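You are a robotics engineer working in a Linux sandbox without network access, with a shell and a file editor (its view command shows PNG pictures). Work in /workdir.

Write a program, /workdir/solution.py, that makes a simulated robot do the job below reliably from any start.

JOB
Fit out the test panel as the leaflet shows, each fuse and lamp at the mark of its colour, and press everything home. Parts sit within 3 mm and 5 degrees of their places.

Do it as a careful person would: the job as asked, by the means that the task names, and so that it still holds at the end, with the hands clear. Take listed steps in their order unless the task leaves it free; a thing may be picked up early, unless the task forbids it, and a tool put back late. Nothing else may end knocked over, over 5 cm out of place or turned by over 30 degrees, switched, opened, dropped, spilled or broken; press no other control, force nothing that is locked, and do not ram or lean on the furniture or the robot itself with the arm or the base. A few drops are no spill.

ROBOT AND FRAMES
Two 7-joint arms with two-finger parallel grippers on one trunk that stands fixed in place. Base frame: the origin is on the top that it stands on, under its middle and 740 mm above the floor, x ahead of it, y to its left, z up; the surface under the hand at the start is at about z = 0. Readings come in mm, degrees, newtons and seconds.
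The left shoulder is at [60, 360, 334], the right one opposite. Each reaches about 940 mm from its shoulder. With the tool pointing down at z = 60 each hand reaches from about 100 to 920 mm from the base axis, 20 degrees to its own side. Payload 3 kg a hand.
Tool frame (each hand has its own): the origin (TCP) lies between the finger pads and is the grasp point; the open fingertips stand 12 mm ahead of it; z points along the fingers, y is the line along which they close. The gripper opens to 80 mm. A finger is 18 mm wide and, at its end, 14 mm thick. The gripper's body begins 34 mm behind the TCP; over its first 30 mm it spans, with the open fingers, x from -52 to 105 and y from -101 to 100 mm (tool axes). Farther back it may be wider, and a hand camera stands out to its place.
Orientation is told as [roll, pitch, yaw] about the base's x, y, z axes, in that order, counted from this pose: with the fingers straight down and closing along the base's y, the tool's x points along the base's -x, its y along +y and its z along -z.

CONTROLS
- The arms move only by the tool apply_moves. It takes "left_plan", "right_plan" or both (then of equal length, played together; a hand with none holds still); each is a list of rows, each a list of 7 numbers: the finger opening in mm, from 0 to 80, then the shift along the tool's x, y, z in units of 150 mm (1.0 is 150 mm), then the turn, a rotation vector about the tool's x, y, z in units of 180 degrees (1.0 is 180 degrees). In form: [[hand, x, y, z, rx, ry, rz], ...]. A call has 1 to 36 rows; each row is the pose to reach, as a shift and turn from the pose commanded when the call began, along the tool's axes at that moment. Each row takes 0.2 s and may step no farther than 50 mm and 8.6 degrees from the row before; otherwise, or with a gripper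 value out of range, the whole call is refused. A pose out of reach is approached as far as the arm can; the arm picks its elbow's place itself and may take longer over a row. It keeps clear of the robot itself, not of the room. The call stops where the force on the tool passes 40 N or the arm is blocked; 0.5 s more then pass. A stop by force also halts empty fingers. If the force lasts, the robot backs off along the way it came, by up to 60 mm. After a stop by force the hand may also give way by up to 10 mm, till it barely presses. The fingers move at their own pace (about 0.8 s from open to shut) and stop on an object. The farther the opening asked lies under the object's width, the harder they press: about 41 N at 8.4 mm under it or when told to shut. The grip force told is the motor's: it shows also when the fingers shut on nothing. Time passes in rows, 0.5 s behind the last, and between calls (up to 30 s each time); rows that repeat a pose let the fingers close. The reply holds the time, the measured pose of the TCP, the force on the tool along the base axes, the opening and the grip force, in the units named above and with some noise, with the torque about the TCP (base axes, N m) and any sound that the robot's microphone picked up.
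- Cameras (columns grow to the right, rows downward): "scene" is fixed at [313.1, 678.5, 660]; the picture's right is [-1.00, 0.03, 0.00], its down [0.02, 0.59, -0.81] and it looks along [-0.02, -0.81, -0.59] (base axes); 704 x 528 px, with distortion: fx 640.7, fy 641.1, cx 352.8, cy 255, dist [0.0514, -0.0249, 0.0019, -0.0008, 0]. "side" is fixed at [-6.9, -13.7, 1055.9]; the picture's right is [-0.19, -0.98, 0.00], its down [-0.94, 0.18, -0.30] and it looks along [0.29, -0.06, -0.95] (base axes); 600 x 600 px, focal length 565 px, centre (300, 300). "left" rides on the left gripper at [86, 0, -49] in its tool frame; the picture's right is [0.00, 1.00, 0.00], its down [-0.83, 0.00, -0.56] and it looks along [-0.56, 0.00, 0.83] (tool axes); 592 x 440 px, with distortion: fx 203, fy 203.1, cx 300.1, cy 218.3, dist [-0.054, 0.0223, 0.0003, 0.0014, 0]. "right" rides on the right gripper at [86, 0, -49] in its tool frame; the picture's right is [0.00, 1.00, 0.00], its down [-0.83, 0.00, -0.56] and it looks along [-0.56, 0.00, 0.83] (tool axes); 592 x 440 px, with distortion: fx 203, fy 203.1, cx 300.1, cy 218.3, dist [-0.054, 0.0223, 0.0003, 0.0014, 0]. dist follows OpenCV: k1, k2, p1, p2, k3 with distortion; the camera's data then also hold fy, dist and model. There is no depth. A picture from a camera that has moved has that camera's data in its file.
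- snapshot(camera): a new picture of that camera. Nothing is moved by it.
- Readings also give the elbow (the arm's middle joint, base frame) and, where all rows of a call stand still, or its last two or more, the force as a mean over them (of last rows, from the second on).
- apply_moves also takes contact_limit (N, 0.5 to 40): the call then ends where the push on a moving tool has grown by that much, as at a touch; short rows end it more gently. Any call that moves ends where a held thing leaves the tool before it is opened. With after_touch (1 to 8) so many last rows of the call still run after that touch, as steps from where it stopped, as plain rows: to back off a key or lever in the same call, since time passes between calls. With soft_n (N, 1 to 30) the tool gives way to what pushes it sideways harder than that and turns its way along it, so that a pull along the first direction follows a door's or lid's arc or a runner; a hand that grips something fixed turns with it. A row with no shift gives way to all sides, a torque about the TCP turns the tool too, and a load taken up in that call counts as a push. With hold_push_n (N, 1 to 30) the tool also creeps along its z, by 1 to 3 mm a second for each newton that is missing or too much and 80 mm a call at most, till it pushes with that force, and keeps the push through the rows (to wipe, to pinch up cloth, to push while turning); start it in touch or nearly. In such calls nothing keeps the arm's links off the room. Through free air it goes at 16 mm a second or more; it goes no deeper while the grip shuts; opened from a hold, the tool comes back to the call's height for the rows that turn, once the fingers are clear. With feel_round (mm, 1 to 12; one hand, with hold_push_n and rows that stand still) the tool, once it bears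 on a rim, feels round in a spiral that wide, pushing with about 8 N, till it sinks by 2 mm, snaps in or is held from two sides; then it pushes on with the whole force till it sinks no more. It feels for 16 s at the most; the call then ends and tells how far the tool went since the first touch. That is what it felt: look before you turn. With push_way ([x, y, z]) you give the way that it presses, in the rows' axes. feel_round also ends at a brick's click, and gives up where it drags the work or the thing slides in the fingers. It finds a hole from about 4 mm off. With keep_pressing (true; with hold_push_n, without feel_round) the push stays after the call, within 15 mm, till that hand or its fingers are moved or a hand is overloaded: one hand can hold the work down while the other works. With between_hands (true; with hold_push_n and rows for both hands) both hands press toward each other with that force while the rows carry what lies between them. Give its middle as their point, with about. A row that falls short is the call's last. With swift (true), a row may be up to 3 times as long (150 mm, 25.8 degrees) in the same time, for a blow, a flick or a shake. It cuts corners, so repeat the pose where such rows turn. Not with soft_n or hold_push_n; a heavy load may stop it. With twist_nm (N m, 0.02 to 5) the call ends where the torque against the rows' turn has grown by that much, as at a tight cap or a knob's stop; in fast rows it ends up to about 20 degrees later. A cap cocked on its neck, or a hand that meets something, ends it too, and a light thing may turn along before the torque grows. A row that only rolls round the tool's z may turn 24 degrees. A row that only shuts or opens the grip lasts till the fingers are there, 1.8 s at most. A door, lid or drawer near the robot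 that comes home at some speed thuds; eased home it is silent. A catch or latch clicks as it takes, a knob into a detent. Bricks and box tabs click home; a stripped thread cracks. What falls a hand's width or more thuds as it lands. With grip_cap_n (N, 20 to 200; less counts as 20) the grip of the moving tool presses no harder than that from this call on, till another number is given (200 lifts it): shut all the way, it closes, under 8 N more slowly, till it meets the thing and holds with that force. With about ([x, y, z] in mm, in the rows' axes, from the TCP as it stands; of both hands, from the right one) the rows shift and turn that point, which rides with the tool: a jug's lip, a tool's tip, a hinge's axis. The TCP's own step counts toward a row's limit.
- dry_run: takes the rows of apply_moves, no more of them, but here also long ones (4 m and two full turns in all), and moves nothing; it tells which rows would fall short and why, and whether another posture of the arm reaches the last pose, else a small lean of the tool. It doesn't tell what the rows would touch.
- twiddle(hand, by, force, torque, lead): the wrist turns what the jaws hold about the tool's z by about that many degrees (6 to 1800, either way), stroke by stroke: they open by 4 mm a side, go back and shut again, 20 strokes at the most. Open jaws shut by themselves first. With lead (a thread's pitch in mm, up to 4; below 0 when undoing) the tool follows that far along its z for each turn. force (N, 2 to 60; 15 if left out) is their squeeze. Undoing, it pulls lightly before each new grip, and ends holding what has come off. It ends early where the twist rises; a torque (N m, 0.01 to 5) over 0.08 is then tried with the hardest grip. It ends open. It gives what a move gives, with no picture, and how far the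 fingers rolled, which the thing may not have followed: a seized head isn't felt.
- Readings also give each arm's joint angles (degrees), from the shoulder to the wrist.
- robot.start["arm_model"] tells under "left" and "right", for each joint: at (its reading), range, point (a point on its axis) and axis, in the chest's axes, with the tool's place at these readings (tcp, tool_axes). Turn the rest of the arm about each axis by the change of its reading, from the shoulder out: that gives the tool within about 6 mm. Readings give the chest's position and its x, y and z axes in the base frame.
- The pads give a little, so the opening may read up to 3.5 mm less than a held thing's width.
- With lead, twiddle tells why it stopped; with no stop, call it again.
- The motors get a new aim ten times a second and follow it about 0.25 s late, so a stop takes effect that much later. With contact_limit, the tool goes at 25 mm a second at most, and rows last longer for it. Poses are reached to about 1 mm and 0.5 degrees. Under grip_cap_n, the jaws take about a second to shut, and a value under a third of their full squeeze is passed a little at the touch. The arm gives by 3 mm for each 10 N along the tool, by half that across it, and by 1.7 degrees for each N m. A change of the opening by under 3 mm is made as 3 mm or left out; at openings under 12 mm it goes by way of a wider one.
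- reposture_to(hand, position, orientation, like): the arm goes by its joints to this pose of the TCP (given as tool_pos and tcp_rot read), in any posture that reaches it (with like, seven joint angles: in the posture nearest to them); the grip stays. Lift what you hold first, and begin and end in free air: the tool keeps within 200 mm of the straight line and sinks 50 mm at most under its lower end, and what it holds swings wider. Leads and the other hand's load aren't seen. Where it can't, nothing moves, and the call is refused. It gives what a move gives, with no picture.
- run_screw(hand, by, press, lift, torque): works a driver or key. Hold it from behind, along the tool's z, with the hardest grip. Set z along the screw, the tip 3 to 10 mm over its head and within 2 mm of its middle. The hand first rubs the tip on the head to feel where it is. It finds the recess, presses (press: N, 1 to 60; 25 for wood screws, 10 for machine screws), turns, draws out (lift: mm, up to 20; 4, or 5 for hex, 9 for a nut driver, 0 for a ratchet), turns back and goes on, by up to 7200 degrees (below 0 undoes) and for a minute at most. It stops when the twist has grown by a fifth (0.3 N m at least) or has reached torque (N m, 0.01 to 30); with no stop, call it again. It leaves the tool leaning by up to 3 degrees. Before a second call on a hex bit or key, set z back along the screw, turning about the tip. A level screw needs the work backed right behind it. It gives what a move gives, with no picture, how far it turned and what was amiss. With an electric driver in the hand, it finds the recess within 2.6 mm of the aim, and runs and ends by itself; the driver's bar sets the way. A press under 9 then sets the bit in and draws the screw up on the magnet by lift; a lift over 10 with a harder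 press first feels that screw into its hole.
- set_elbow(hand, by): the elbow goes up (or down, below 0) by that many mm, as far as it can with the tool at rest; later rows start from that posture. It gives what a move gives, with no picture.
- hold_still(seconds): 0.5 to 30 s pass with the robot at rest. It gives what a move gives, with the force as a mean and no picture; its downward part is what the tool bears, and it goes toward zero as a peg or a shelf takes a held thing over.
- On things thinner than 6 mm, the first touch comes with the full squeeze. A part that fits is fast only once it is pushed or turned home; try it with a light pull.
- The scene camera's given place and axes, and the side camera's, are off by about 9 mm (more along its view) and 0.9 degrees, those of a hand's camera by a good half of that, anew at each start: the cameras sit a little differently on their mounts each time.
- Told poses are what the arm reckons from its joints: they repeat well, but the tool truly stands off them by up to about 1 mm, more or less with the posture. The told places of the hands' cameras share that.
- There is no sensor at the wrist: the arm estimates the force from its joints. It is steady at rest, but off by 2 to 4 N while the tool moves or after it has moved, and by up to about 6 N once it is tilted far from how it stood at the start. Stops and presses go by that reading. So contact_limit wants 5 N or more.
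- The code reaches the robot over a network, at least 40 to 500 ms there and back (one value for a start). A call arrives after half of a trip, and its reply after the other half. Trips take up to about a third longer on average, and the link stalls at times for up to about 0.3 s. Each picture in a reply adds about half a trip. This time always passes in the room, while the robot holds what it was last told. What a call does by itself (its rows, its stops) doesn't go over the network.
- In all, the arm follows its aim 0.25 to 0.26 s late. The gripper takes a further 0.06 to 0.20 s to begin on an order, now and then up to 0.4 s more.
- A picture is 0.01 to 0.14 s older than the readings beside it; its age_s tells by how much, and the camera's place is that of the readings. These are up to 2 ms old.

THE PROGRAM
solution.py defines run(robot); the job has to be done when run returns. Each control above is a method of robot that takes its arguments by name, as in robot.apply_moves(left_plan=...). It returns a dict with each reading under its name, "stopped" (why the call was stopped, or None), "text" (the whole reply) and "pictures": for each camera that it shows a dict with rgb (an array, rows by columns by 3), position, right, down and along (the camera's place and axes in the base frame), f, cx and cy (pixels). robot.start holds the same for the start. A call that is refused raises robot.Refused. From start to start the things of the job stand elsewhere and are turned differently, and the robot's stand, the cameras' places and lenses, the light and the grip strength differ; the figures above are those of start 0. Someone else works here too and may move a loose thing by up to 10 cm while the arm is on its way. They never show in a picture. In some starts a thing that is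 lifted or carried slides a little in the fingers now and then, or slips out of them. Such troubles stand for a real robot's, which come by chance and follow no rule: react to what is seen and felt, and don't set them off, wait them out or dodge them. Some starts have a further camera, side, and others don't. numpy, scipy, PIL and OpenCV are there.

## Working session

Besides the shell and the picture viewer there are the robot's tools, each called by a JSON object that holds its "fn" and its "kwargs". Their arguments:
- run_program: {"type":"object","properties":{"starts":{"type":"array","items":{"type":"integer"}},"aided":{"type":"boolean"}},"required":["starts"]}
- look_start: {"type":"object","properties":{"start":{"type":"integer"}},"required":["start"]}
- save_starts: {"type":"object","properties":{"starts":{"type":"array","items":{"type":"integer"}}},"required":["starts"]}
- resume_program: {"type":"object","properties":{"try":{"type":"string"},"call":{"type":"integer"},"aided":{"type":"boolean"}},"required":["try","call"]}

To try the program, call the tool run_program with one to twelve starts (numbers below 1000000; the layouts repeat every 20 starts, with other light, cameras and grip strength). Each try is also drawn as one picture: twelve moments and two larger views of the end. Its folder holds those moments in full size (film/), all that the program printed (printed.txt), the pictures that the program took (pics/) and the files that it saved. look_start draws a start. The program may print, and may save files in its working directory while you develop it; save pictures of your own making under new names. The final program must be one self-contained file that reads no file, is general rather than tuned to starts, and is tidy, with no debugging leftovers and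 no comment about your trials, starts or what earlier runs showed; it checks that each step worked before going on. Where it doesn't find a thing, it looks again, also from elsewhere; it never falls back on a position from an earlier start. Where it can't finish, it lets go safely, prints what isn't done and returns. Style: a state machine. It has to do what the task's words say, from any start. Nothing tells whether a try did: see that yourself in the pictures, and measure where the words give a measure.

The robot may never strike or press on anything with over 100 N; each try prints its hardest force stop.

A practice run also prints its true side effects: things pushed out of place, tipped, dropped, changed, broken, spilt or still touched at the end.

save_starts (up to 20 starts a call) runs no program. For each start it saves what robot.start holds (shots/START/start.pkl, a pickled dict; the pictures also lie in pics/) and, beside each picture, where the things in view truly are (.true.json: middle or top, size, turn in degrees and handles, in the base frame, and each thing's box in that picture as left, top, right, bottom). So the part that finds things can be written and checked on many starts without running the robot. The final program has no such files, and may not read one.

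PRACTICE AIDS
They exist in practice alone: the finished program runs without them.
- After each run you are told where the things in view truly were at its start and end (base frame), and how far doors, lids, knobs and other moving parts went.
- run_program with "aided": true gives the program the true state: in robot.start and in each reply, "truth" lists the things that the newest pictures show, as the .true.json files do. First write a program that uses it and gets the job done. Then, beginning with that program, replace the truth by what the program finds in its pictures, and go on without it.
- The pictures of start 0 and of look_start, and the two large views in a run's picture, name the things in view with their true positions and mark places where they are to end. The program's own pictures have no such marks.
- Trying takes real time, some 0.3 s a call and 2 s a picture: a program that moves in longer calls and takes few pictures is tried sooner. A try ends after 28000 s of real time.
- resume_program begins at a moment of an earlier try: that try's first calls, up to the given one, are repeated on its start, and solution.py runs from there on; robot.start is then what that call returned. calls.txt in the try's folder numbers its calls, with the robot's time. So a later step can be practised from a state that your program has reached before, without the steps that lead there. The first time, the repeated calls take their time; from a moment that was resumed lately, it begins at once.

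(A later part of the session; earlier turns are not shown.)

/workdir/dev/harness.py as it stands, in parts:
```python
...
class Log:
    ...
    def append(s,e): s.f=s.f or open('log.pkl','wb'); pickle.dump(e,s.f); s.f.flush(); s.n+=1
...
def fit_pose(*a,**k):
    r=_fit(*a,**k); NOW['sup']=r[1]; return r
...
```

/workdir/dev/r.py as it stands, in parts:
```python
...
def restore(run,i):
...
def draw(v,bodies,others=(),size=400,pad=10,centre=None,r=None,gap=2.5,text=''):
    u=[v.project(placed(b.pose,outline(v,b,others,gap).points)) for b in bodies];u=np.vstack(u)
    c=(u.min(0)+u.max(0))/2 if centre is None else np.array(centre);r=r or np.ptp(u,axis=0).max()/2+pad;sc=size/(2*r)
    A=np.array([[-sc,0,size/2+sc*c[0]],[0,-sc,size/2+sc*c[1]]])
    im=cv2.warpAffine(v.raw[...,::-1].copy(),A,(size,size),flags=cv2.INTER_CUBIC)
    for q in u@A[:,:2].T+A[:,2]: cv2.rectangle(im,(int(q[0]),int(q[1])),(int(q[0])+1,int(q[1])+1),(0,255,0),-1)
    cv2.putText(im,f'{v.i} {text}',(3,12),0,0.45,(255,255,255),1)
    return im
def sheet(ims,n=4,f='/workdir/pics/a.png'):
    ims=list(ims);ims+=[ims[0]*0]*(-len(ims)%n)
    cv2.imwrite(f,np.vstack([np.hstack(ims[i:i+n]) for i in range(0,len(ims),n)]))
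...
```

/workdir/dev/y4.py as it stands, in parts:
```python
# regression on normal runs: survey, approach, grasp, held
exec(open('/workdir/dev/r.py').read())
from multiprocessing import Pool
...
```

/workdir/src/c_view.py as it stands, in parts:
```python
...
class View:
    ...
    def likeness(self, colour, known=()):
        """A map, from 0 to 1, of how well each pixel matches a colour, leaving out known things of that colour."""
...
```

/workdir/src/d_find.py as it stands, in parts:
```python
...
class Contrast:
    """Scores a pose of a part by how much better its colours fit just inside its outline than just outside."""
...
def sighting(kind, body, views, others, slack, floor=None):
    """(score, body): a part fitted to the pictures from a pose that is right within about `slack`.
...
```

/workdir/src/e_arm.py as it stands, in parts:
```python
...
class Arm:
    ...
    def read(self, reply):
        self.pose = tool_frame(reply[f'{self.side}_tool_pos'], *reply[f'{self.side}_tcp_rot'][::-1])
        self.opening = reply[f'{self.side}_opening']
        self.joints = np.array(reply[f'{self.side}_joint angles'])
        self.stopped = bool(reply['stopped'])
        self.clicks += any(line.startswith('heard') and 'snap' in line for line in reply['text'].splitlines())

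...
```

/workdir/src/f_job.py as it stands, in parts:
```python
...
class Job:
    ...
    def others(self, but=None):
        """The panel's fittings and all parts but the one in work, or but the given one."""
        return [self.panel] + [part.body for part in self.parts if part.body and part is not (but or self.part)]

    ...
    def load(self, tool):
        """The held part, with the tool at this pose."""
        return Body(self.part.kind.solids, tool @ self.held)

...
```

```bash
cd /workdir && cat > dev/z10.py <<'EOF'
# z10 run:index ... : outline of the part in work, and its colour map
exec(open('/workdir/dev/r.py').read())
top=[];bot=[]
for a in sys.argv[1:]:
    run,i=a.split('/'); run=run.replace(':','_start'); j,v=restore(run,int(i)); k=j.part.kind
    if j.held is not None: b=j.load(v.tool); others=()
    else: others=j.others(); s,b=sighting(k,j.part.body,[v],others,3)
    c=Contrast(k.solids,[v],others)
    top.append(draw(v,[b],others,size=300,pad=25,text=f'c{c(b,[v],others)[0]:.2f} e{fit_pose([v],b,(.01,)*6,others,(1.5,))[1]:.2f}'))
    v.raw=cv2.cvtColor((v.likeness(k.solids[0].colour,others)*255).astype(np.uint8),cv2.COLOR_GRAY2RGB); bot.append(draw(v,[b],others,size=300,pad=25))
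sheet(top+bot,len(top))
EOF
python dev/z10.py 024:33/66 024:33/54 024:33/64 021:12/77 021:16/98
```

```text
(no output)
```

View /workdir/pics/a.png

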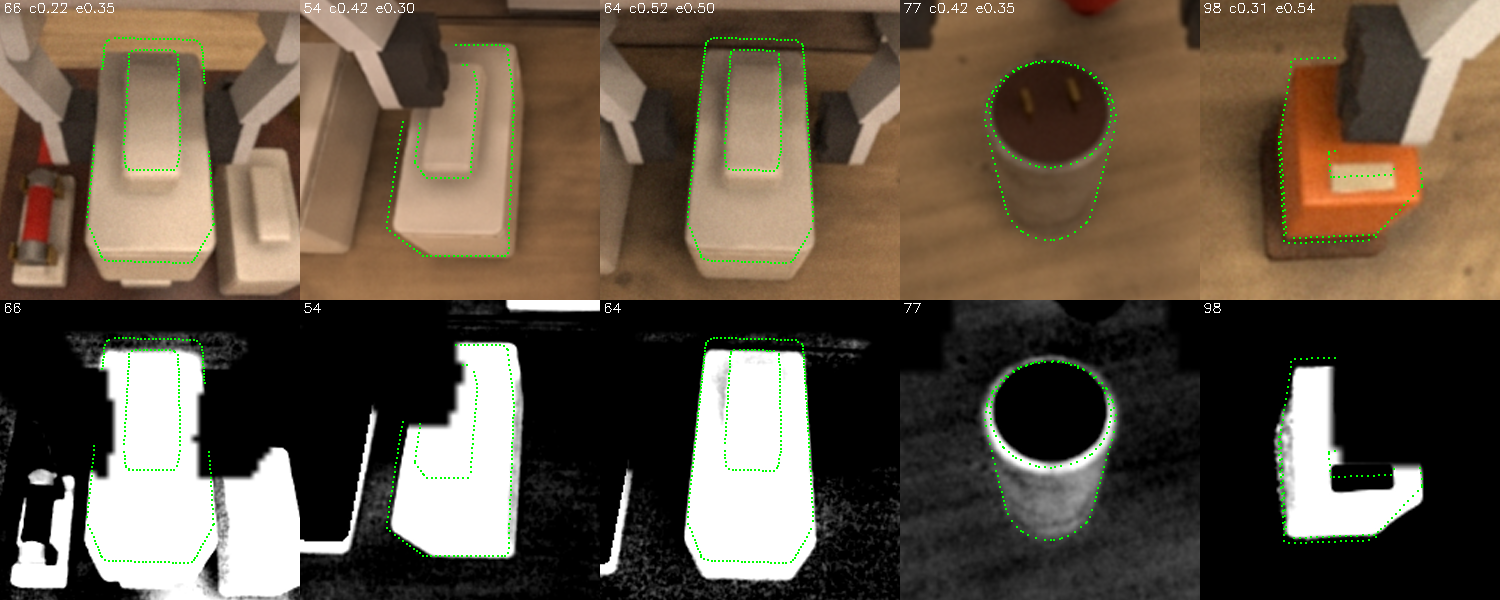

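```bash
cd /workdir && wc -l src/*.py && cat src/d_find.py
```

```text
  160 src/a_geom.py
  150 src/b_models.py
  233 src/c_view.py
  209 src/d_find.py
  269 src/e_arm.py
  643 src/f_job.py
 1664 total


# ---------------------------------------------------------------- finding things

class Contrast:
    """Scores a pose of a part by how much better its colours fit just inside its outline than just outside."""

    def __init__(self, solids, views, known):
        self.views = views
        self.colours = np.array([solid.colour or '' for solid in solids])
        self.maps = {(view, colour): view.likeness(colour, known)
                     for view in views for colour in set(self.colours) - {''}}

    def nearest(self, point):
        ranges = {view: norm(view.pose[:3, 3] - point) for view in self.views if view.shows(point[None])[0]}
        return [view for view in sorted(ranges, key=ranges.get)[:3] if ranges[view] < 1.5 * min(ranges.values())]

    def __call__(self, body, views, others=(), shifts=np.zeros((1, 3)), depth=2.5):
        total, length = np.zeros(len(shifts)), 3
        for view in views:
            line = outline(view, body, others, gap=3)
            for index in np.unique(line.solid[self.colours[line.solid] != '']):
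                piece = line.only(line.solid == index)
                pixels = view.project(placed(body.pose, piece.points) + shifts[:, None])
                colour, out = self.colours[index], depth * piece.normals
                if index == 0 or colour != self.colours[0]:
                    match = self.maps[view, colour]
                    total += (sample(match, pixels - out) - sample(match, pixels + out)).sum(1)
                    length += len(piece.points)
                else:
                    total += (sample(view.maps[colour], pixels - out) - 1).sum(1)
        return total / length

    def score(self, body, views, others=()):
        """How well the pictures bear a pose out, by colours and by edges; details count for it or against it."""
        merit, length = 0, 3
        for view in views:
            line = outline(view, body, others)
            if len(line.points):
                offset, weight = find_edges(view, view.project(placed(body.pose, line.points)), line.normals, 1.5)
                detail = line.solid > 0
                merit += (np.minimum(2 * weight, 1) * (np.abs(offset) < 0.7) - 0.3 * detail).sum()
                length += max((~detail).sum(), 0.7 * len(detail))
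        return float(self(body, views, others)[0] + merit / length) / 2


def sighting(kind, body, views, others, slack, floor=None):
    """(score, body): a part fitted to the pictures from a pose that is right within about `slack`.

    Its height and tilt stay as they are, unless there are several pictures and floor(points) tells the height of
    the floor: then it is taken to rest squarely on that, or to lean on something if that fits clearly better.
    """
    contrast = Contrast(kind.solids, views, others)

    def fitted(start, loose):
        spin = 4 if kind.period or 20 < tilt_of(start.pose) < 160 else 0.01
        spread, found = (slack, slack, *((slack, 4, 4) if loose else (0.01,) * 3), spin), start
        for reaches in ((4, 3), (2, 1.5)):
            found, _ = fit_pose(views, found, spread, others, reaches)
        found.level = start.level and not loose
        return contrast.score(found, views, others) / kind.plain, found

    if not floor or len(views) < 2:
        return fitted(body, loose=False)
    score, leaning = fitted(body, loose=True)
    sunk = (floor(leaning.points) - leaning.points[:, 2]).max() > 4
    return max(fitted(kind.settled(leaning, floor(leaning.middle)), loose=False),
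               (score - 0.06 - 0.15 * sunk, kind.unspun(leaning)), key=lambda entry: entry[0])


def likely_spots(contrast, spots, blur):
    """Of a grid of points, those where the part's colour stands out; what lies beyond its far edge is left out."""
    match, seen = np.zeros((2, *spots.shape[:2]), np.float32)
    for view in contrast.views:
        pixels = view.project(spots)
        weight = sample(view.free, pixels) * ((pixels > 0) & (pixels < view.size)).all(-1)
        eye = view.pose[:3, 3]
        rays = spots - eye
        weight *= eye[0] + rays[..., 0] * (BOARD_TOP - eye[2]) / rays[..., 2] < spots[..., 0].max()
        weight *= (200 / norm(rays, axis=-1)) ** 3
        match += weight * sample(contrast.maps[view, contrast.colours[0]], pixels)
        seen += weight
    match /= seen + 0.02
    merit = cv2.GaussianBlur(match, (0, 0), blur) - cv2.GaussianBlur(match, (0, 0), 5 * blur)
    found = []
    while len(found) < 24 and merit.max() > 0.1:
        best = spots[np.unravel_index(merit.argmax(), merit.shape)]
        found.append(best)
        merit[np.abs(spots - best)[..., :2].max(-1) < 16] = 0
    return found


def find_part(kind, views, stances, area, floor, known, hunches=()):
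    """Sightings (score, body) of a part of this kind, best first.

    `stances` are the poses in which it may rest on a level floor, floor(points) gives that floor's height, and
    `area` is the lowest and highest (x, y) to search; `hunches` are further poses to try. If nothing fits well,
    leaning poses are tried.
    """
    contrast = Contrast(kind.solids, views, known)
    step = 3
    grid = np.stack(np.meshgrid(*(np.arange(low, high, step) for low, high in zip(*area)), 0.0), -1)[:, :, 0]
    grid[..., 2] = floor(grid)
    around = np.arange(-12, 12.1, 3)
    shifts = np.array(list(product(around, around, (0, 8, 16))))

    def best_of(poses, most):
        """Sightings from the poses that fit best once they are shifted a little."""
        rough, tried = [], []
        for pose in poses:
            body = Body(kind.solids, pose)
            scores = contrast(body, contrast.nearest(body.middle), shifts=shifts)
            rough.append((scores.max(), Body(kind.solids, shifted(pose, *shifts[scores.argmax()]))))
        rough.sort(key=lambda entry: -entry[0])
        for score, body in rough:
            alike = any(norm(body.middle - other.middle) < 14 and norm(turn_between(body.pose, other.pose)) < 50
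                        for other in tried)
            if score > 0.5 * rough[0][0] and len(tried) < most and not alike:
                tried.append(body)
        return [sighting(kind, body, contrast.nearest(body.middle), known, 4, floor) for body in tried]

    poses = list(hunches)
    for stance in stances:
        middle = placed(stance, kind.solids[0].middle)
        yaws = range(0, (kind.period or 1) if abs(stance[2, 2]) > 0.99 else 360, 15)
        spots = likely_spots(contrast, grid + (0, 0, middle[2]), kind.solids[0].radius / 5 / step)
        poses += [frame(spot, yaw) @ shifted(stance, *-middle) for spot, yaw in product(spots, yaws)]
    sightings = sorted(best_of(poses, 12), key=lambda entry: -entry[0])
    if sightings and sightings[0][0] < 0.75:
        leans = list(product((-40, -20, 0, 20, 40), repeat=2))
        sightings += best_of([nudged(body.pose, np.array([0, 0, 0, *lean, 0.0]), frame(body.middle))
                              for (_, body), lean in product(sightings[:4], leans)], 4)
    return sorted(sightings, key=lambda entry: -entry[0])


def marks_in(view):
    """For each colour, the pixels at the middles of the patches that could be a mark of the panel."""
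    found = {}
    for colour in COLOURS:
        _, _, stats, middles = cv2.connectedComponentsWithStats((view.likeness(colour) > 0.5).astype(np.uint8))
        found[colour] = []
        for size, middle in zip(stats[1:, cv2.CC_STAT_AREA], middles[1:]):
            here, right, below = view.ground(middle + [(0, 0), (1, 0), (0, 1)], PANEL_TOP)
            if 300 < size * norm(np.cross(right - here, below - here)) < 1000:
                found[colour].append(here)
    return found


def panel_guesses(view):
    """(mark colours, pose) that the panel could have, from any two colour patches at about the right distance."""
    found, eye = marks_in(view), view.pose[:3, 3]
    for marks, (one, other) in product(permutations(COLOURS), combinations(range(3), 2)):
        for first, second in product(found[marks[one]], found[marks[other]]):
            scale = norm(first - second) / (COLUMNS[one] - COLUMNS[other])
            if abs(scale - 1) < 0.2:
                pose = frame(eye + (first - eye) / scale, heading(first - second) - 90)
                pose = pose @ frame((-MARK_X, -COLUMNS[one], 0))
                if view.shows(placed(pose, [(MARK_X, y, 0) for y in COLUMNS])).all():
                    yield marks, pose


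def find_panel(views, fitted=()):
    """(panel, mark colours), or None if it is not seen. `fitted` are the parts that are on it, in its own frame."""
    best, best_support = None, 0.55
    for view in views:
        for marks, pose in panel_guesses(view):
            panel, pivot = Body(fittings(marks), pose), pose @ frame((MARK_X, COLUMNS[1], 0))
            for reaches, within in (((4, 3), 80), ((4, 3), 140), ((3, 2, 1.5), np.inf)):
                parts = [Body(part.solids, panel.pose @ part.pose) for part in fitted]
                panel, support = fit_pose([view], panel, (8, 8, 8, 1, 1, 2), parts, reaches, pivot, within)
                if support < 0.4:
                    break
            if support > best_support:
                best, best_support = (panel, marks), support
    return best


def calibrate(camera, views, panel):
    """Finds the error of a camera's seat, and its white, from pictures of the panel from different sides.

    Returns the panel as this camera places it, and how well the pictures agree with that.
    """
    spread = np.array([5, 5, 8, 1, 1, 1, 8, 8, 1, 0.1, 0.1, 2])
    corners = np.array(list(product((-60, 60), (-120, 120), (0,))))

    def to_camera(x, view):
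        return inv(view.told @ nudged(camera.error, x[:6], camera.error)) @ nudged(panel.pose, x[6:], panel.pose)

    def adopt(x):
        camera.error = nudged(camera.error, x[:6], camera.error)
        return Body(panel.solids, nudged(panel.pose, x[6:], panel.pose))

    seen = {view: view.project(placed(found[0].pose, corners)) for view in views
            if (found := find_panel([view])) and norm((found[0].pose - panel.pose)[:2, 3]) < 35}
    if len(seen) < 2:
        return panel, 0.0

    def misses(x):
        return np.hstack([(view.lens(placed(to_camera(x, view), corners)) - seen[view]).ravel() for view in seen]
                         + [x / spread])

    panel = adopt(least_squares(misses, 0 * spread, loss='soft_l1').x)
    change, support = fit_edges([(view, outline(view, panel, gap=4)) for view in views], to_camera, spread,
                                (3, 2, 1.5, 1.5))
    panel = adopt(change)
    porcelain = placed(panel.pose, [(FUSE_X, y, 9) for y in COLUMNS])
    whites = [sample(view.rgb, view.project(porcelain)[None])[0][view.shows(porcelain)] for view in views]
    camera.white = np.median(np.vstack(whites + [camera.white]), axis=0)
    return panel, support
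```

```bash
cd /workdir && cat src/f_job.py
```

```text
# ---------------------------------------------------------------- the job

@dataclass(eq=False)
class Part:
    kind: Kind
    step: int               # of the leaflet
    seat: np.ndarray        # its home in the panel's frame
    body: Body = None       # where it is; None while it is missing
    sure: bool = False      # the way it stands or lies is known well
    home: bool = False
    tries: int = 0
    not_at: list = field(default_factory=list)      # places where a close look did not show it


def parts_list(marks):
    """The parts in the order of the leaflet's steps."""
    columns = list(zip(COLUMNS, marks))[::-1]
    steps = [[(FUSES[colour], FUSE_X, y) for y, colour in columns],
             [(COVER, FUSE_X, y) for y, _ in columns],
             [(LAMPS[colour], LAMP_X, y) for y, colour in columns],
             [(SMALL_CAN, CAN_X, ROWS[1]), (BIG_CAN, CAN_X, ROWS[0])],
             [(KNOB, *KNOB_AT)],
             [(RELAY, RELAY_X, y) for y in ROWS]]
    return [Part(kind, step, frame((x, y, kind.seated))) for step, places in enumerate(steps) for kind, x, y in places]


class State(Enum):
    SURVEY = auto()
    NEXT_PART = auto()
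    SEARCH = auto()
    PLAN = auto()
    APPROACH = auto()
    GRASP = auto()
    LIFT = auto()
    CARRY = auto()
    ALIGN = auto()
    PRESS = auto()
    RELEASE = auto()
    VERIFY = auto()
    SET_DOWN = auto()
    PUT_BACK = auto()
    DROPPED = auto()
    FIND_PANEL_AGAIN = auto()
    FINISH = auto()
    DONE = auto()


SEEN, PLAINLY_SEEN = 0.45, 0.6      # scores of a sighting
MOST_TRIES = 30
LOOKOUTS = ([(340, 160), (380, 300), (340, 440)],
            [(450, 20), (280, 20), (280, 230), (450, 230), (450, 560), (280, 560)])
CALIBRATION_ANGLES = ((0, 15), (-40, 15), (0, 0), (40, 15), (0, 35))


class Job:
    """The state machine. Each state is the method of its name and returns the next state."""

    def __init__(self, robot):
        self.robot = robot
        self.arms = [Arm(robot, side) for side in ('left', 'right')]
        self.panel = self.board = None
        self.parts, self.holders = [], []
        self.part = self.route = None
        self.homeward = False   # the route ends in the part's socket
        self.held = None        # the pose of the part in the tool frame, while it is in the fingers
        self.lost_near = None   # where a part has just gone missing
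        self.failed = []        # picks of the part in work that went wrong
        self.seatings = 0

    def run(self):
        state = State.SURVEY
        while state is not State.DONE:
            try:
                state = getattr(self, state.name.lower())()
            except (self.robot.Refused, Stuck) as trouble:
                print(f'Cannot go on: {trouble}')
                state = State.DONE if state is State.FINISH else State.FINISH

    # ------------------------------------------------------------ what is known

    def others(self, but=None):
        """The panel's fittings and all parts but the one in work, or but the given one."""
        return [self.panel] + [part.body for part in self.parts if part.body and part is not (but or self.part)]

    def floors(self):
        return [self.board, Body([PLATE], self.panel.pose)]

    def obstacles(self):
        """The things to keep off; beyond the board's far edge the leaflet's slope counts as solid."""
        far = self.board.points[:, 0].max()
        slope = [box(far + 518 + 0.55 * z, 0, 0, z + 10, 1000, 1700) for z in range(0, 260, 10)]
        return self.floors() + self.others() + self.holders + [Body(slope, np.eye(4))]

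    def load(self, tool):
        """The held part, with the tool at this pose."""
        return Body(self.part.kind.solids, tool @ self.held)

    def seat(self):
        return self.panel.pose @ self.part.seat

    def goal(self):
        """Where the held part is to go; a socket is taken where it was last seen."""
        if not self.homeward:
            return self.route.goal
        turn = heading((inv(self.seat()) @ self.route.goal)[:3, 0])
        return self.seat() @ frame(yaw=15 * round(turn / 15))

    def goal_tool(self):
        return self.goal() @ inv(self.held)

    def off_seat(self, body):
        """How far a part is beside its home and above it, and by how many degrees it is turned."""
        local = inv(self.seat()) @ body.pose
        shift = placed(local, body.solids[0].middle) - body.solids[0].middle
        period = self.part.kind.period
        turn = abs(wrapped(heading(local[:3, 0]), period)) if period else 0
        return norm(shift[:2]), shift[2], max(tilt_of(local), turn)

    def move_panel(self, pose):
        for part in self.parts:
            if part.home:
                part.body.pose = pose @ inv(self.panel.pose) @ part.body.pose
        self.panel = Body(self.panel.solids, pose)

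    def lose(self, part):
        part.not_at.append(part.body.middle)
        self.lost_near, part.body = part.body.middle, None

    def free_spots(self):
        """Places to set a part down at, on the board or on the table at its ends, as (cost, point)."""
        relief = Relief(self.obstacles())
        half = np.ptp(BOARD.points[:, :2], axis=0) / 2
        grid = [*product(*map(np.linspace, 25 - half, half - 25, (9, 25)), [0]),
                *product((30, 110), (-half[1] - 110, half[1] + 110), [0])]
        grid = placed(self.board.pose, BOARD.middle + grid)
        grid[:, 2] = Relief([self.board]).under(grid)
        room = sum(relief.under(grid, margin) < grid[:, 2] + 1 for margin in range(10, 101, 10))
        costs = np.where(room > 3, 6 * (10 - room) + 0.04 * norm(grid - self.part.body.middle, axis=1), np.inf)
        spots = []
        while len(spots) < 24 and costs.min() < np.inf:
            spots.append((costs.min(), grid[costs.argmin()]))
            costs[norm(grid - spots[-1][1], axis=1) < 70] = np.inf
        return spots

    def goal_stages(self):
        """Where the part can be taken, as (cost, pose): home, upright on a free spot, or lying on one.

        Where the hand cannot get low enough, it is let go a little above the spot.
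        """
        kind, spots = self.part.kind, self.free_spots()
        home = [(abs(yaw) * (not kind.period), self.seat() @ frame(yaw=yaw))
                for yaw in ROUND if yaw % (kind.period or 15) == 0]
        upright = [(cost + 10 * fall + 0.3 * abs(wrapped(yaw, kind.period or 15)), frame(spot + (0, 0, fall), yaw))
                   for (cost, spot), yaw, fall in product(spots, ROUND, (0, 6))]
        sides = [shifted(stance, *-Body(kind.solids, stance).points.mean(0)[:2])
                 for stance in kind.stances if 45 < tilt_of(stance) < 135]
        falls = (0, 10, 20) if tilt_of(self.part.body.pose) > 135 else (0,)
        lying = [(cost + 5 * fall, frame(spot + (0, 0, fall), yaw) @ stance)
                 for (cost, spot), yaw, fall, stance in product(spots[:12], ROUND[::3], falls, sides)]
        return [goals for goals in (home, upright, lying) if goals]

    # ------------------------------------------------------------ moving about

    def use(self, arm):
        """Makes an arm the working one, after parking the other."""
        if arm is not self.arm:
            self.park()
            self.arm = arm

    def park(self):
        arm = self.arm
        if not arm.is_at(arm.rest):
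            self.go(arm.rest)
        if not arm.is_at(arm.rest) or np.abs(arm.joints - arm.easy).max() > 25:
            arm.unwind()
        if not arm.is_at(arm.rest):
            raise Stuck(f'the {arm.side} arm cannot be parked')

    def reaches(self, arm, poses):
        self.use(arm)
        return arm.reaches(poses)

    def cross(self, target, rise_only=False):
        """Goes to above a pose, high enough to clear all that is known, with room for a load to slide."""
        arm, part = self.arm, self.part
        height, bodies = target[2, 3], []
        if self.panel:
            bodies = self.obstacles() + ([part.body] if part and part.body and self.held is None else [])
        relief = Relief(bodies)
        for pose in [arm.aim] + tool_path(arm.aim, target, int(norm((target - arm.aim)[:3, 3]) / 15) + 16):
            height = max(height, pose[2, 3] + 12 - relief.gap(hand_at(pose, max(arm.asked, arm.opening)), 10))
            if self.held is not None:
                height = max(height, pose[2, 3] + 26 - relief.gap(self.load(pose).points, 25))
        if height > arm.aim[2, 3] + 3 and not arm.move(shifted(arm.aim, z=height - arm.aim[2, 3]), step=30):
            return False
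        return rise_only or arm.move(shifted(target, z=height - target[2, 3]))

    def travel(self, target):
        """As cross; if the arm runs into its limits, it unwinds and sets out once more."""
        if self.cross(target):
            return True
        if self.arm.stopped:
            return False
        self.arm.unwind()
        return not self.arm.stopped and self.cross(target)

    def go(self, target):
        return self.cross(target) and (self.arm.pose[2, 3] < target[2, 3] + 5 or self.arm.move(target))

    def let_go(self):
        arm, part = self.arm, self.part
        part.body, part.sure, self.held = part.kind.unspun(self.load(arm.pose)), False, None
        arm.set_fingers(arm.opening + SPARE_AT_PLACE)
        arm.rise(35)

    def look_around(self, stations):
        """Pictures of both hands, each from these stations on its own side."""
        views = []
        for arm in sorted(self.arms, key=lambda arm: arm is not self.arm):
            self.use(arm)
            arm.asked = 80
            for x, y in stations:
                self.go(arm.lookout(x, arm.sign * y))
                views.append(arm.look())
        return views

    def look_over(self, point, height):
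        """Pictures of the working hand from three sides of a point."""
        views = []
        for x, y in ((40, -60), (90, 0), (40, 60)):
            self.go(self.arm.lookout(np.clip(point[0] + x, 250, 470), point[1] + y, height))
            views.append(self.arm.look())
        return views

    # ------------------------------------------------------------ looking

    def area_around(self, low, high, margin):
        """The lowest and highest (x, y) to search; it ends at the board's far edge, where the leaflet stands."""
        return low[:2] - margin, np.minimum(high[:2] + margin, (self.board.points[:, 0].max() + 5, np.inf))

    def board_area(self, margin):
        return self.area_around(self.board.points.min(0), self.board.points.max(0), margin)

    def spot_missing(self, views, area, fallen):
        """Searches the pictures for all missing parts."""
        floor, sightings = Relief(self.floors()), []
        missing = [part for part in self.parts if not part.body]
        known = [self.panel] + [part.body for part in self.parts if part.body]
        for kind in dict.fromkeys(part.kind for part in missing):
            stances = kind.stances if fallen else [frame((0, 0, kind.raised))]
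            sockets = [self.panel.pose @ part.seat for part in missing if part.kind is kind and fallen]
            not_at = [point for part in missing if part.kind is kind for point in part.not_at]
            sightings += [(score - 0.1 * sum(norm(body.middle - point) < 10 for point in not_at), kind, body)
                          for score, body in find_part(kind, views, stances, area, floor.under, known, sockets)]
        for score, kind, body in sorted(sightings, key=lambda entry: -entry[0]):
            part = next((part for part in missing if part.kind is kind and not part.body), None)
            free = all(norm(body.middle - other.body.middle) > 18 or kind is COVER and other.kind in FUSES.values()
                       for other in self.parts if other.body)
            if part and free and score > SEEN:
                part.body, part.sure = body, body.level and not fallen

    def check_neighbours(self, view):
        """Counts as missing the waiting parts that this picture should show well, but does not."""
        for part in self.parts:
            if part.body and part.sure and not part.home and part is not self.part:
                others = self.others(but=part)
                points = part.body.points
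                if norm(part.body.middle - view.pose[:3, 3]) < 260 and view.shows(points, others[1:]).mean() > 0.9:
                    score, body = sighting(part.kind, part.body, [view], others, 3)
                    if score < 0.7 * SEEN or norm(body.middle - part.body.middle) > 6:
                        self.lose(part)

    def follow(self, views):
        """(score, body) of the part in work in close pictures; if there is doubt, all around it is searched."""
        part, others, floor = self.part, self.others(), Relief(self.floors()).under
        score, body = sighting(part.kind, part.body, views, others, 3, floor)
        if not part.sure:
            area = self.area_around(part.body.middle, part.body.middle, 120)
            for rival, elsewhere in find_part(part.kind, views, part.kind.stances, area, floor, others)[:1]:
                if rival > score + 0.04:
                    return rival, elsewhere
        return score, body

    def measure_held(self, view):
        """Measures how the part sits in the fingers now; tells whether the picture bears that out.

        A slide straight down is tried first; only if that fits badly may the part have shifted and swung too.
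        """
        solids, expected = self.part.kind.solids, view.tool @ self.held
        contrast = Contrast(solids, [view], ())
        pivot = frame(view.tool[:3, 3], tool_angles(view.tool)[0])

        def best_of(guesses, spread):
            fits = []
            for slide, swing in guesses:
                guess = Body(solids, nudged(expected, np.array([0, 0, -slide, 0, swing, 0.0]), pivot))
                body, support = fit_pose([view], guess, spread, (), (2.5, 1.5), pivot)
                score = (contrast(body, [view])[0] + 2 * support) / (3 * self.part.kind.plain)
                fits.append((score - 0.04 * bool(slide or swing), body))
            return max(fits, key=lambda fit: fit[0])

        score, body = best_of(product(range(-6, 25, 2), [0]), (0.1, 1, 2, 0.2, 0.3, 0.4))
        if score < 0.7:
            loose_score, loose = best_of(product(range(-6, 25, 6), range(-40, 41, 8)), (2, 1, 2, 1, 5, 1))
            if loose_score > score + 0.1:
                score, body = loose_score, loose
        if score > 0.7 * SEEN:
            self.held = inv(view.tool) @ body.pose
        return score > 0.7 * SEEN

    def measure_panel(self, view, part):
        """Corrects the panel's place by its fittings around the socket in work; tells whether they are there."""
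        blockers, fits = self.others()[1:] + [part], []
        for x, y in product((0, -2.5, 2.5), repeat=2):
            guess = Body(self.panel.solids, shifted(self.panel.pose, x, y))
            panel, support = fit_pose([view], guess, (1.5, 1.5, 0.15, 0.01, 0.01, 0.3), blockers,
                                      pivot=frame(self.seat()[:3, 3]), within=130)
            fits.append((support - 0.03 * bool(x or y), panel))
        support, panel = max(fits, key=lambda fit: fit[0])
        if support > 0.55:
            self.move_panel(panel.pose)
        return support > 0.4

    def calibrate_camera(self, arm, survey):
        self.use(arm)
        views = [view for view in survey if view.camera is arm.camera]
        for distance in (175, 200, 160):
            for yaw, pitch in CALIBRATION_ANGLES:
                tool = tool_frame(self.panel.pose[:3, 3], yaw, pitch)
                aim = arm.camera.seat[:3, 3] + distance * np.array([-0.25, 0, 0.97])
                self.go(tool @ frame(-aim))
                views.append(arm.look())
            panel, support = calibrate(arm.camera, views, self.panel)
            if support > 0.58:
                self.move_panel(frame(panel.pose[:3, 3], heading(panel.pose[:3, 0])))
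                return True
        return False

    # ------------------------------------------------------------ states: finding things

    def survey(self):
        """Finds the panel, calibrates both hand cameras on it, and finds the parts."""
        for arm in self.arms:
            arm.rise(max(0, 280 - arm.pose[2, 3]))
            arm.move(shifted(arm.rest, z=arm.pose[2, 3] - arm.rest[2, 3]))
            if not arm.move(arm.rest):
                arm.unwind()
            arm.easy = arm.joints
        views, found = [], None
        for stations in LOOKOUTS:
            views += self.look_around(stations)
            for arm in self.arms:
                pixels = np.vstack([view.rgb.reshape(-1, 3) for view in views if view.camera is arm.camera])
                arm.camera.white = pixels[pixels[:, 2] >= np.percentile(pixels[:, 2], 97)].mean(0)
            if found := find_panel(views):
                break
        if not found:
            print('The panel was not found.')
            return State.FINISH
        panel, marks = found
        self.panel = Body(panel.solids, frame((*panel.pose[:2, 3], PANEL_TOP), heading(panel.pose[:3, 0])))
        self.board = Body([BOARD], self.panel.pose)
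        self.parts = parts_list(marks)
        for arm in sorted(self.arms, key=lambda arm: arm is not self.arm):
            if not self.calibrate_camera(arm, views):
                print(f'The {arm.side} camera could not be calibrated.')
                return State.FINISH
        for view in views:
            view.maps.clear()
        self.board.pose = self.panel.pose
        self.spot_missing(views, self.board_area(0), fallen=False)
        self.holders = [Body(part.kind.holder, frame(part.body.pose[:3, 3], heading(self.board.pose[:3, 0])))
                        for part in self.parts if part.body and part.kind.holder]
        return State.NEXT_PART

    def next_part(self):
        """Within a step, a part that is hard to get at waits for the others, which may make room."""
        waiting = [part for part in self.parts if not part.home]
        self.part = min(waiting, key=lambda part: (part.step, part.tries), default=None)
        self.failed.clear()
        return State.PLAN if self.part else State.FINISH

    def search(self):
        """Looks for missing parts: near where one was lost, then from more and more places."""
        near, self.lost_near = self.lost_near, None
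        if near is not None:
            self.use(min(self.arms, key=lambda arm: norm(near[:2] - arm.shoulder) - 250 * (arm is self.arm)))
            self.arm.asked = 80
            views = self.look_over(near, 170)
            self.check_neighbours(views[1])
            self.lost_near = None
            self.spot_missing(views, self.area_around(near, near, 170), fallen=True)
        for stations, margin in zip(LOOKOUTS, (100, 300)):
            if not all(part.body for part in self.parts):
                self.spot_missing(self.look_around(stations), self.board_area(margin), fallen=True)
        if self.part.body:
            return State.PLAN
        print(f'The {self.part.kind.name} was not found.')
        return State.FINISH

    def find_panel_again(self):
        """The panel is not where it was: finds it from above, with the part still in hand."""
        self.part.tries += 1
        back = inv(self.panel.pose)
        fitted = [Body(part.kind.solids, back @ part.body.pose) for part in self.parts if part.home]
        found = find_panel(self.look_over(placed(self.panel.pose, (MARK_X, COLUMNS[1], 0)), 220), fitted)
        if found:
            pose = found[0].pose
            self.move_panel(frame((*pose[:2, 3], self.panel.pose[2, 3]), heading(pose[:3, 0])))
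        if self.arm.opening < 5:
            return State.DROPPED
        return State.CARRY if self.part.tries < MOST_TRIES else State.PUT_BACK

    # ------------------------------------------------------------ states: taking a part

    def plan(self):
        """Chooses the route: home if possible, else a detour that stands the part up or brings it to more room."""
        part = self.part
        part.tries += 1
        if part.tries > MOST_TRIES:
            return State.FINISH
        if not part.body or self.lost_near is not None:
            return State.SEARCH
        stages, relief = self.goal_stages(), Relief(self.obstacles())
        arms = sorted(self.arms, key=lambda arm: arm is not self.arm)
        for stage in range(int(tilt_of(part.body.pose) > 45), len(stages)):
            self.route = Planner(part.kind, stages, relief, arms, self.reaches).route(part.body, stage, self.failed)
            if self.route:
                self.homeward = stage == 0
                self.use(self.route.arm)
                return State.APPROACH
        self.park()
        self.lose(part)
        part.tries += 4
        return State.NEXT_PART

    def pick_failed(self):
        self.failed.append((self.arm, self.part.body.pose @ self.route.grip))
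        return State.PLAN

    def approach(self):
        """Hovers over the part and looks, until it is seen where the hand expects it."""
        arm, part = self.arm, self.part
        planned = part.body
        arm.asked = self.route.opening
        for _ in range(8):
            pick = part.body.pose @ self.route.grip
            yaw, pitch, _ = tool_angles(pick)
            hover = tool_frame(pick[:3, 3] + (0, 0, 30), yaw, max(pitch, 5))
            if not self.travel(hover):
                return self.pick_failed()
            views = [arm.look()]
            for side in () if part.sure and part.body.level else (-30, 30):
                self.cross(hover @ frame((0, side, 0)))
                views.append(arm.look())
            score, body = self.follow(views)
            off = norm(body.middle - part.body.middle)
            self.check_neighbours(views[0])
            if len(views) == 1 and (score < PLAINLY_SEEN or off > 5):
                part.sure = False
                continue
            if score < SEEN:
                self.lose(part)
                return State.PLAN
            part.body, part.sure = body, True
            moved = norm(body.middle - planned.middle) > 5 or norm(turn_between(body.pose, planned.pose)) > 6
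            if moved or self.lost_near is not None:
                return State.PLAN
            if off < 1.5:
                return State.GRASP
        return State.PLAN

    def grasp(self):
        """Goes down round the part, looks once more, and shuts the fingers."""
        arm, part, route = self.arm, self.part, self.route
        target = part.body.pose @ route.grip
        if not self.travel(shifted(target, z=30)):
            return self.pick_failed()
        height = arm.aim[2, 3]
        if arm.feel(target, limit=10):
            score, body = sighting(part.kind, part.body, [arm.look()], self.others(), 0.7)
            seen = score > 0.7 * SEEN and norm(body.middle - part.body.middle) < 2
            if seen or self.failed:
                arm.set_fingers(0)
                if -4 < arm.opening - route.width < 2.5:
                    return self.taken(body if seen else part.body)
                arm.set_fingers(route.opening)
        arm.rise(height - arm.aim[2, 3])
        part.sure = False
        return self.pick_failed()

    def taken(self, body):
        """Notes how the part is held. One that stands in its socket already is pressed without lifting it."""
        self.held = inv(self.arm.pose) @ body.pose
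        self.held[1, 3] -= placed(self.held, self.route.grip[:3, 3])[1]
        self.seatings = 0
        beside, above, turn = self.off_seat(body)
        started = self.homeward and beside < 2 and above < self.part.kind.entry and turn < 8
        return State.PRESS if started else State.LIFT

    def lift(self):
        arm = self.arm
        if not arm.feel(shifted(arm.aim, z=18), step=4.5, limit=9) and arm.stopped and arm.opening > 5:
            beside, above, _ = self.off_seat(self.load(arm.pose))
            if self.homeward and beside < 5 and above < self.part.kind.entry:
                return State.PRESS
        if arm.opening > 5:
            self.cross(self.goal_tool(), rise_only=True)
        return self.grip_trouble(arm.look()) or State.CARRY

    def grip_trouble(self, view):
        """The state to go on with if the part is lost, or is not held well enough for its socket; else None."""
        if self.arm.opening < 5:
            return State.DROPPED
        known = self.measure_held(view)
        return State.PUT_BACK if self.homeward and not known and len(self.failed) < 3 else None

    def carry(self):
        arm = self.arm
        for _ in range(3):
            if self.travel(shifted(self.goal_tool(), z=self.part.kind.entry)):
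                return State.ALIGN if self.homeward else State.SET_DOWN
            if trouble := self.grip_trouble(arm.look()):
                return trouble
        return State.PUT_BACK

    # ------------------------------------------------------------ states: fitting it

    def align(self):
        """Lowers the part to just over its socket, measuring both in the same pictures."""
        arm = self.arm
        for _ in range(6):
            view = arm.look()
            if trouble := self.grip_trouble(view):
                return trouble
            if not self.measure_panel(view, self.load(view.tool)):
                return State.FIND_PANEL_AGAIN
            hover = shifted(self.goal_tool(), z=self.part.kind.entry + 5)
            miss = (hover - arm.aim)[:3, 3]
            there = norm(miss[:2]) < 1.5 and abs(miss[2]) < 3
            if not there and (norm(miss[:2]) > 2 or miss[2] > 0):
                arm.feel(shifted(hover, z=max(0, -miss[2])))
            if arm.feel(hover) and there:
                break
            if arm.stopped and arm.opening > 5:
                arm.rise(8)
        return State.PRESS

    def press(self):
        """Pushes the part in until it is at its depth and, if it is of that sort, has clicked."""
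        arm, kind = self.arm, self.part.kind
        arm.clicks = 0
        self.seatings += 1
        arm.feel(shifted(self.goal_tool(), z=-1), step=2.5, limit=6)
        for attempt in range(3):
            if arm.opening < 5:
                return State.DROPPED
            arm.push_down(min(kind.push + 3 * attempt, 30), 14, soft_n=3)
            _, above, _ = self.off_seat(self.load(arm.pose))
            arm.ease()
            if above < 1 and (arm.clicks or not kind.clicks or attempt):
                return State.RELEASE
            if above > 2 and not arm.clicks and attempt < 2:
                arm.rise(3)
                arm.push_down(kind.push, 3, feel_round=3)
        if arm.clicks or self.seatings >= 3:
            return State.RELEASE
        if arm.feel(shifted(self.goal_tool(), z=kind.entry + 8), limit=12) or arm.opening < 5:
            return State.ALIGN
        return State.RELEASE

    def release(self):
        self.let_go()
        return State.VERIFY

    def verify(self):
        part, view = self.part, self.arm.look()
        self.measure_panel(view, part.body)
        home = Body(part.kind.solids, self.goal())
        body, support = fit_pose([view], home, (0.4, 0.4, 2, 1, 3, 2), self.others(), (3, 2, 1.5))
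        beside, above, turn = self.off_seat(body)
        part.home = support > 0.45 and beside < 2.5 and above < 2.5 and turn < 4.5
        if part.home:
            part.body = home
        return State.NEXT_PART if part.home else State.PLAN

    # ------------------------------------------------------------ states: mending and ending

    def lower_until_it_rests(self):
        """Sets the held part down on what is under it, as far as there is room for the hand, and notes it there."""
        arm, relief = self.arm, Relief(self.obstacles())
        way = min(relief.gap(self.load(arm.aim).points, 0) + 8,
                  relief.gap(hand_at(arm.aim, arm.opening + SPARE_AT_PLACE), 1))
        arm.feel(shifted(arm.aim, z=-max(way, 0)), step=3, limit=6)
        self.let_go()

    def set_down(self):
        """Ends a detour: the part is left on a free spot, to be taken anew."""
        self.measure_held(self.arm.look())
        self.travel(self.goal_tool())
        if self.arm.opening < 5:
            return State.DROPPED
        self.lower_until_it_rests()
        self.failed.clear()
        self.park()
        return State.PLAN

    def put_back(self):
        """Takes a part that is not held well back to where it came from."""
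        self.pick_failed()
        self.travel(self.part.body.pose @ self.route.grip)
        if self.arm.opening < 5:
            return State.DROPPED
        self.lower_until_it_rests()
        return State.PLAN

    def dropped(self):
        self.lost_near = self.arm.pose[:3, 3]
        self.held = self.part.body = None
        self.part.not_at.clear()
        self.failed.clear()
        self.arm.rise(40)
        return State.PLAN

    def finish(self):
        """Sets down what is held, clears the hand, and says what is not done."""
        if self.held is not None:
            self.arm.rise(10)
            self.lower_until_it_rests()
        self.park()
        missing = [part.kind.name for part in self.parts if not part.home]
        if missing or not self.parts:
            print('Not done:', ', '.join(missing) or 'no part was fitted')
        else:
            print('All parts are fitted and pressed home.')
        return State.DONE


def run(robot):
    Job(robot).run()
```

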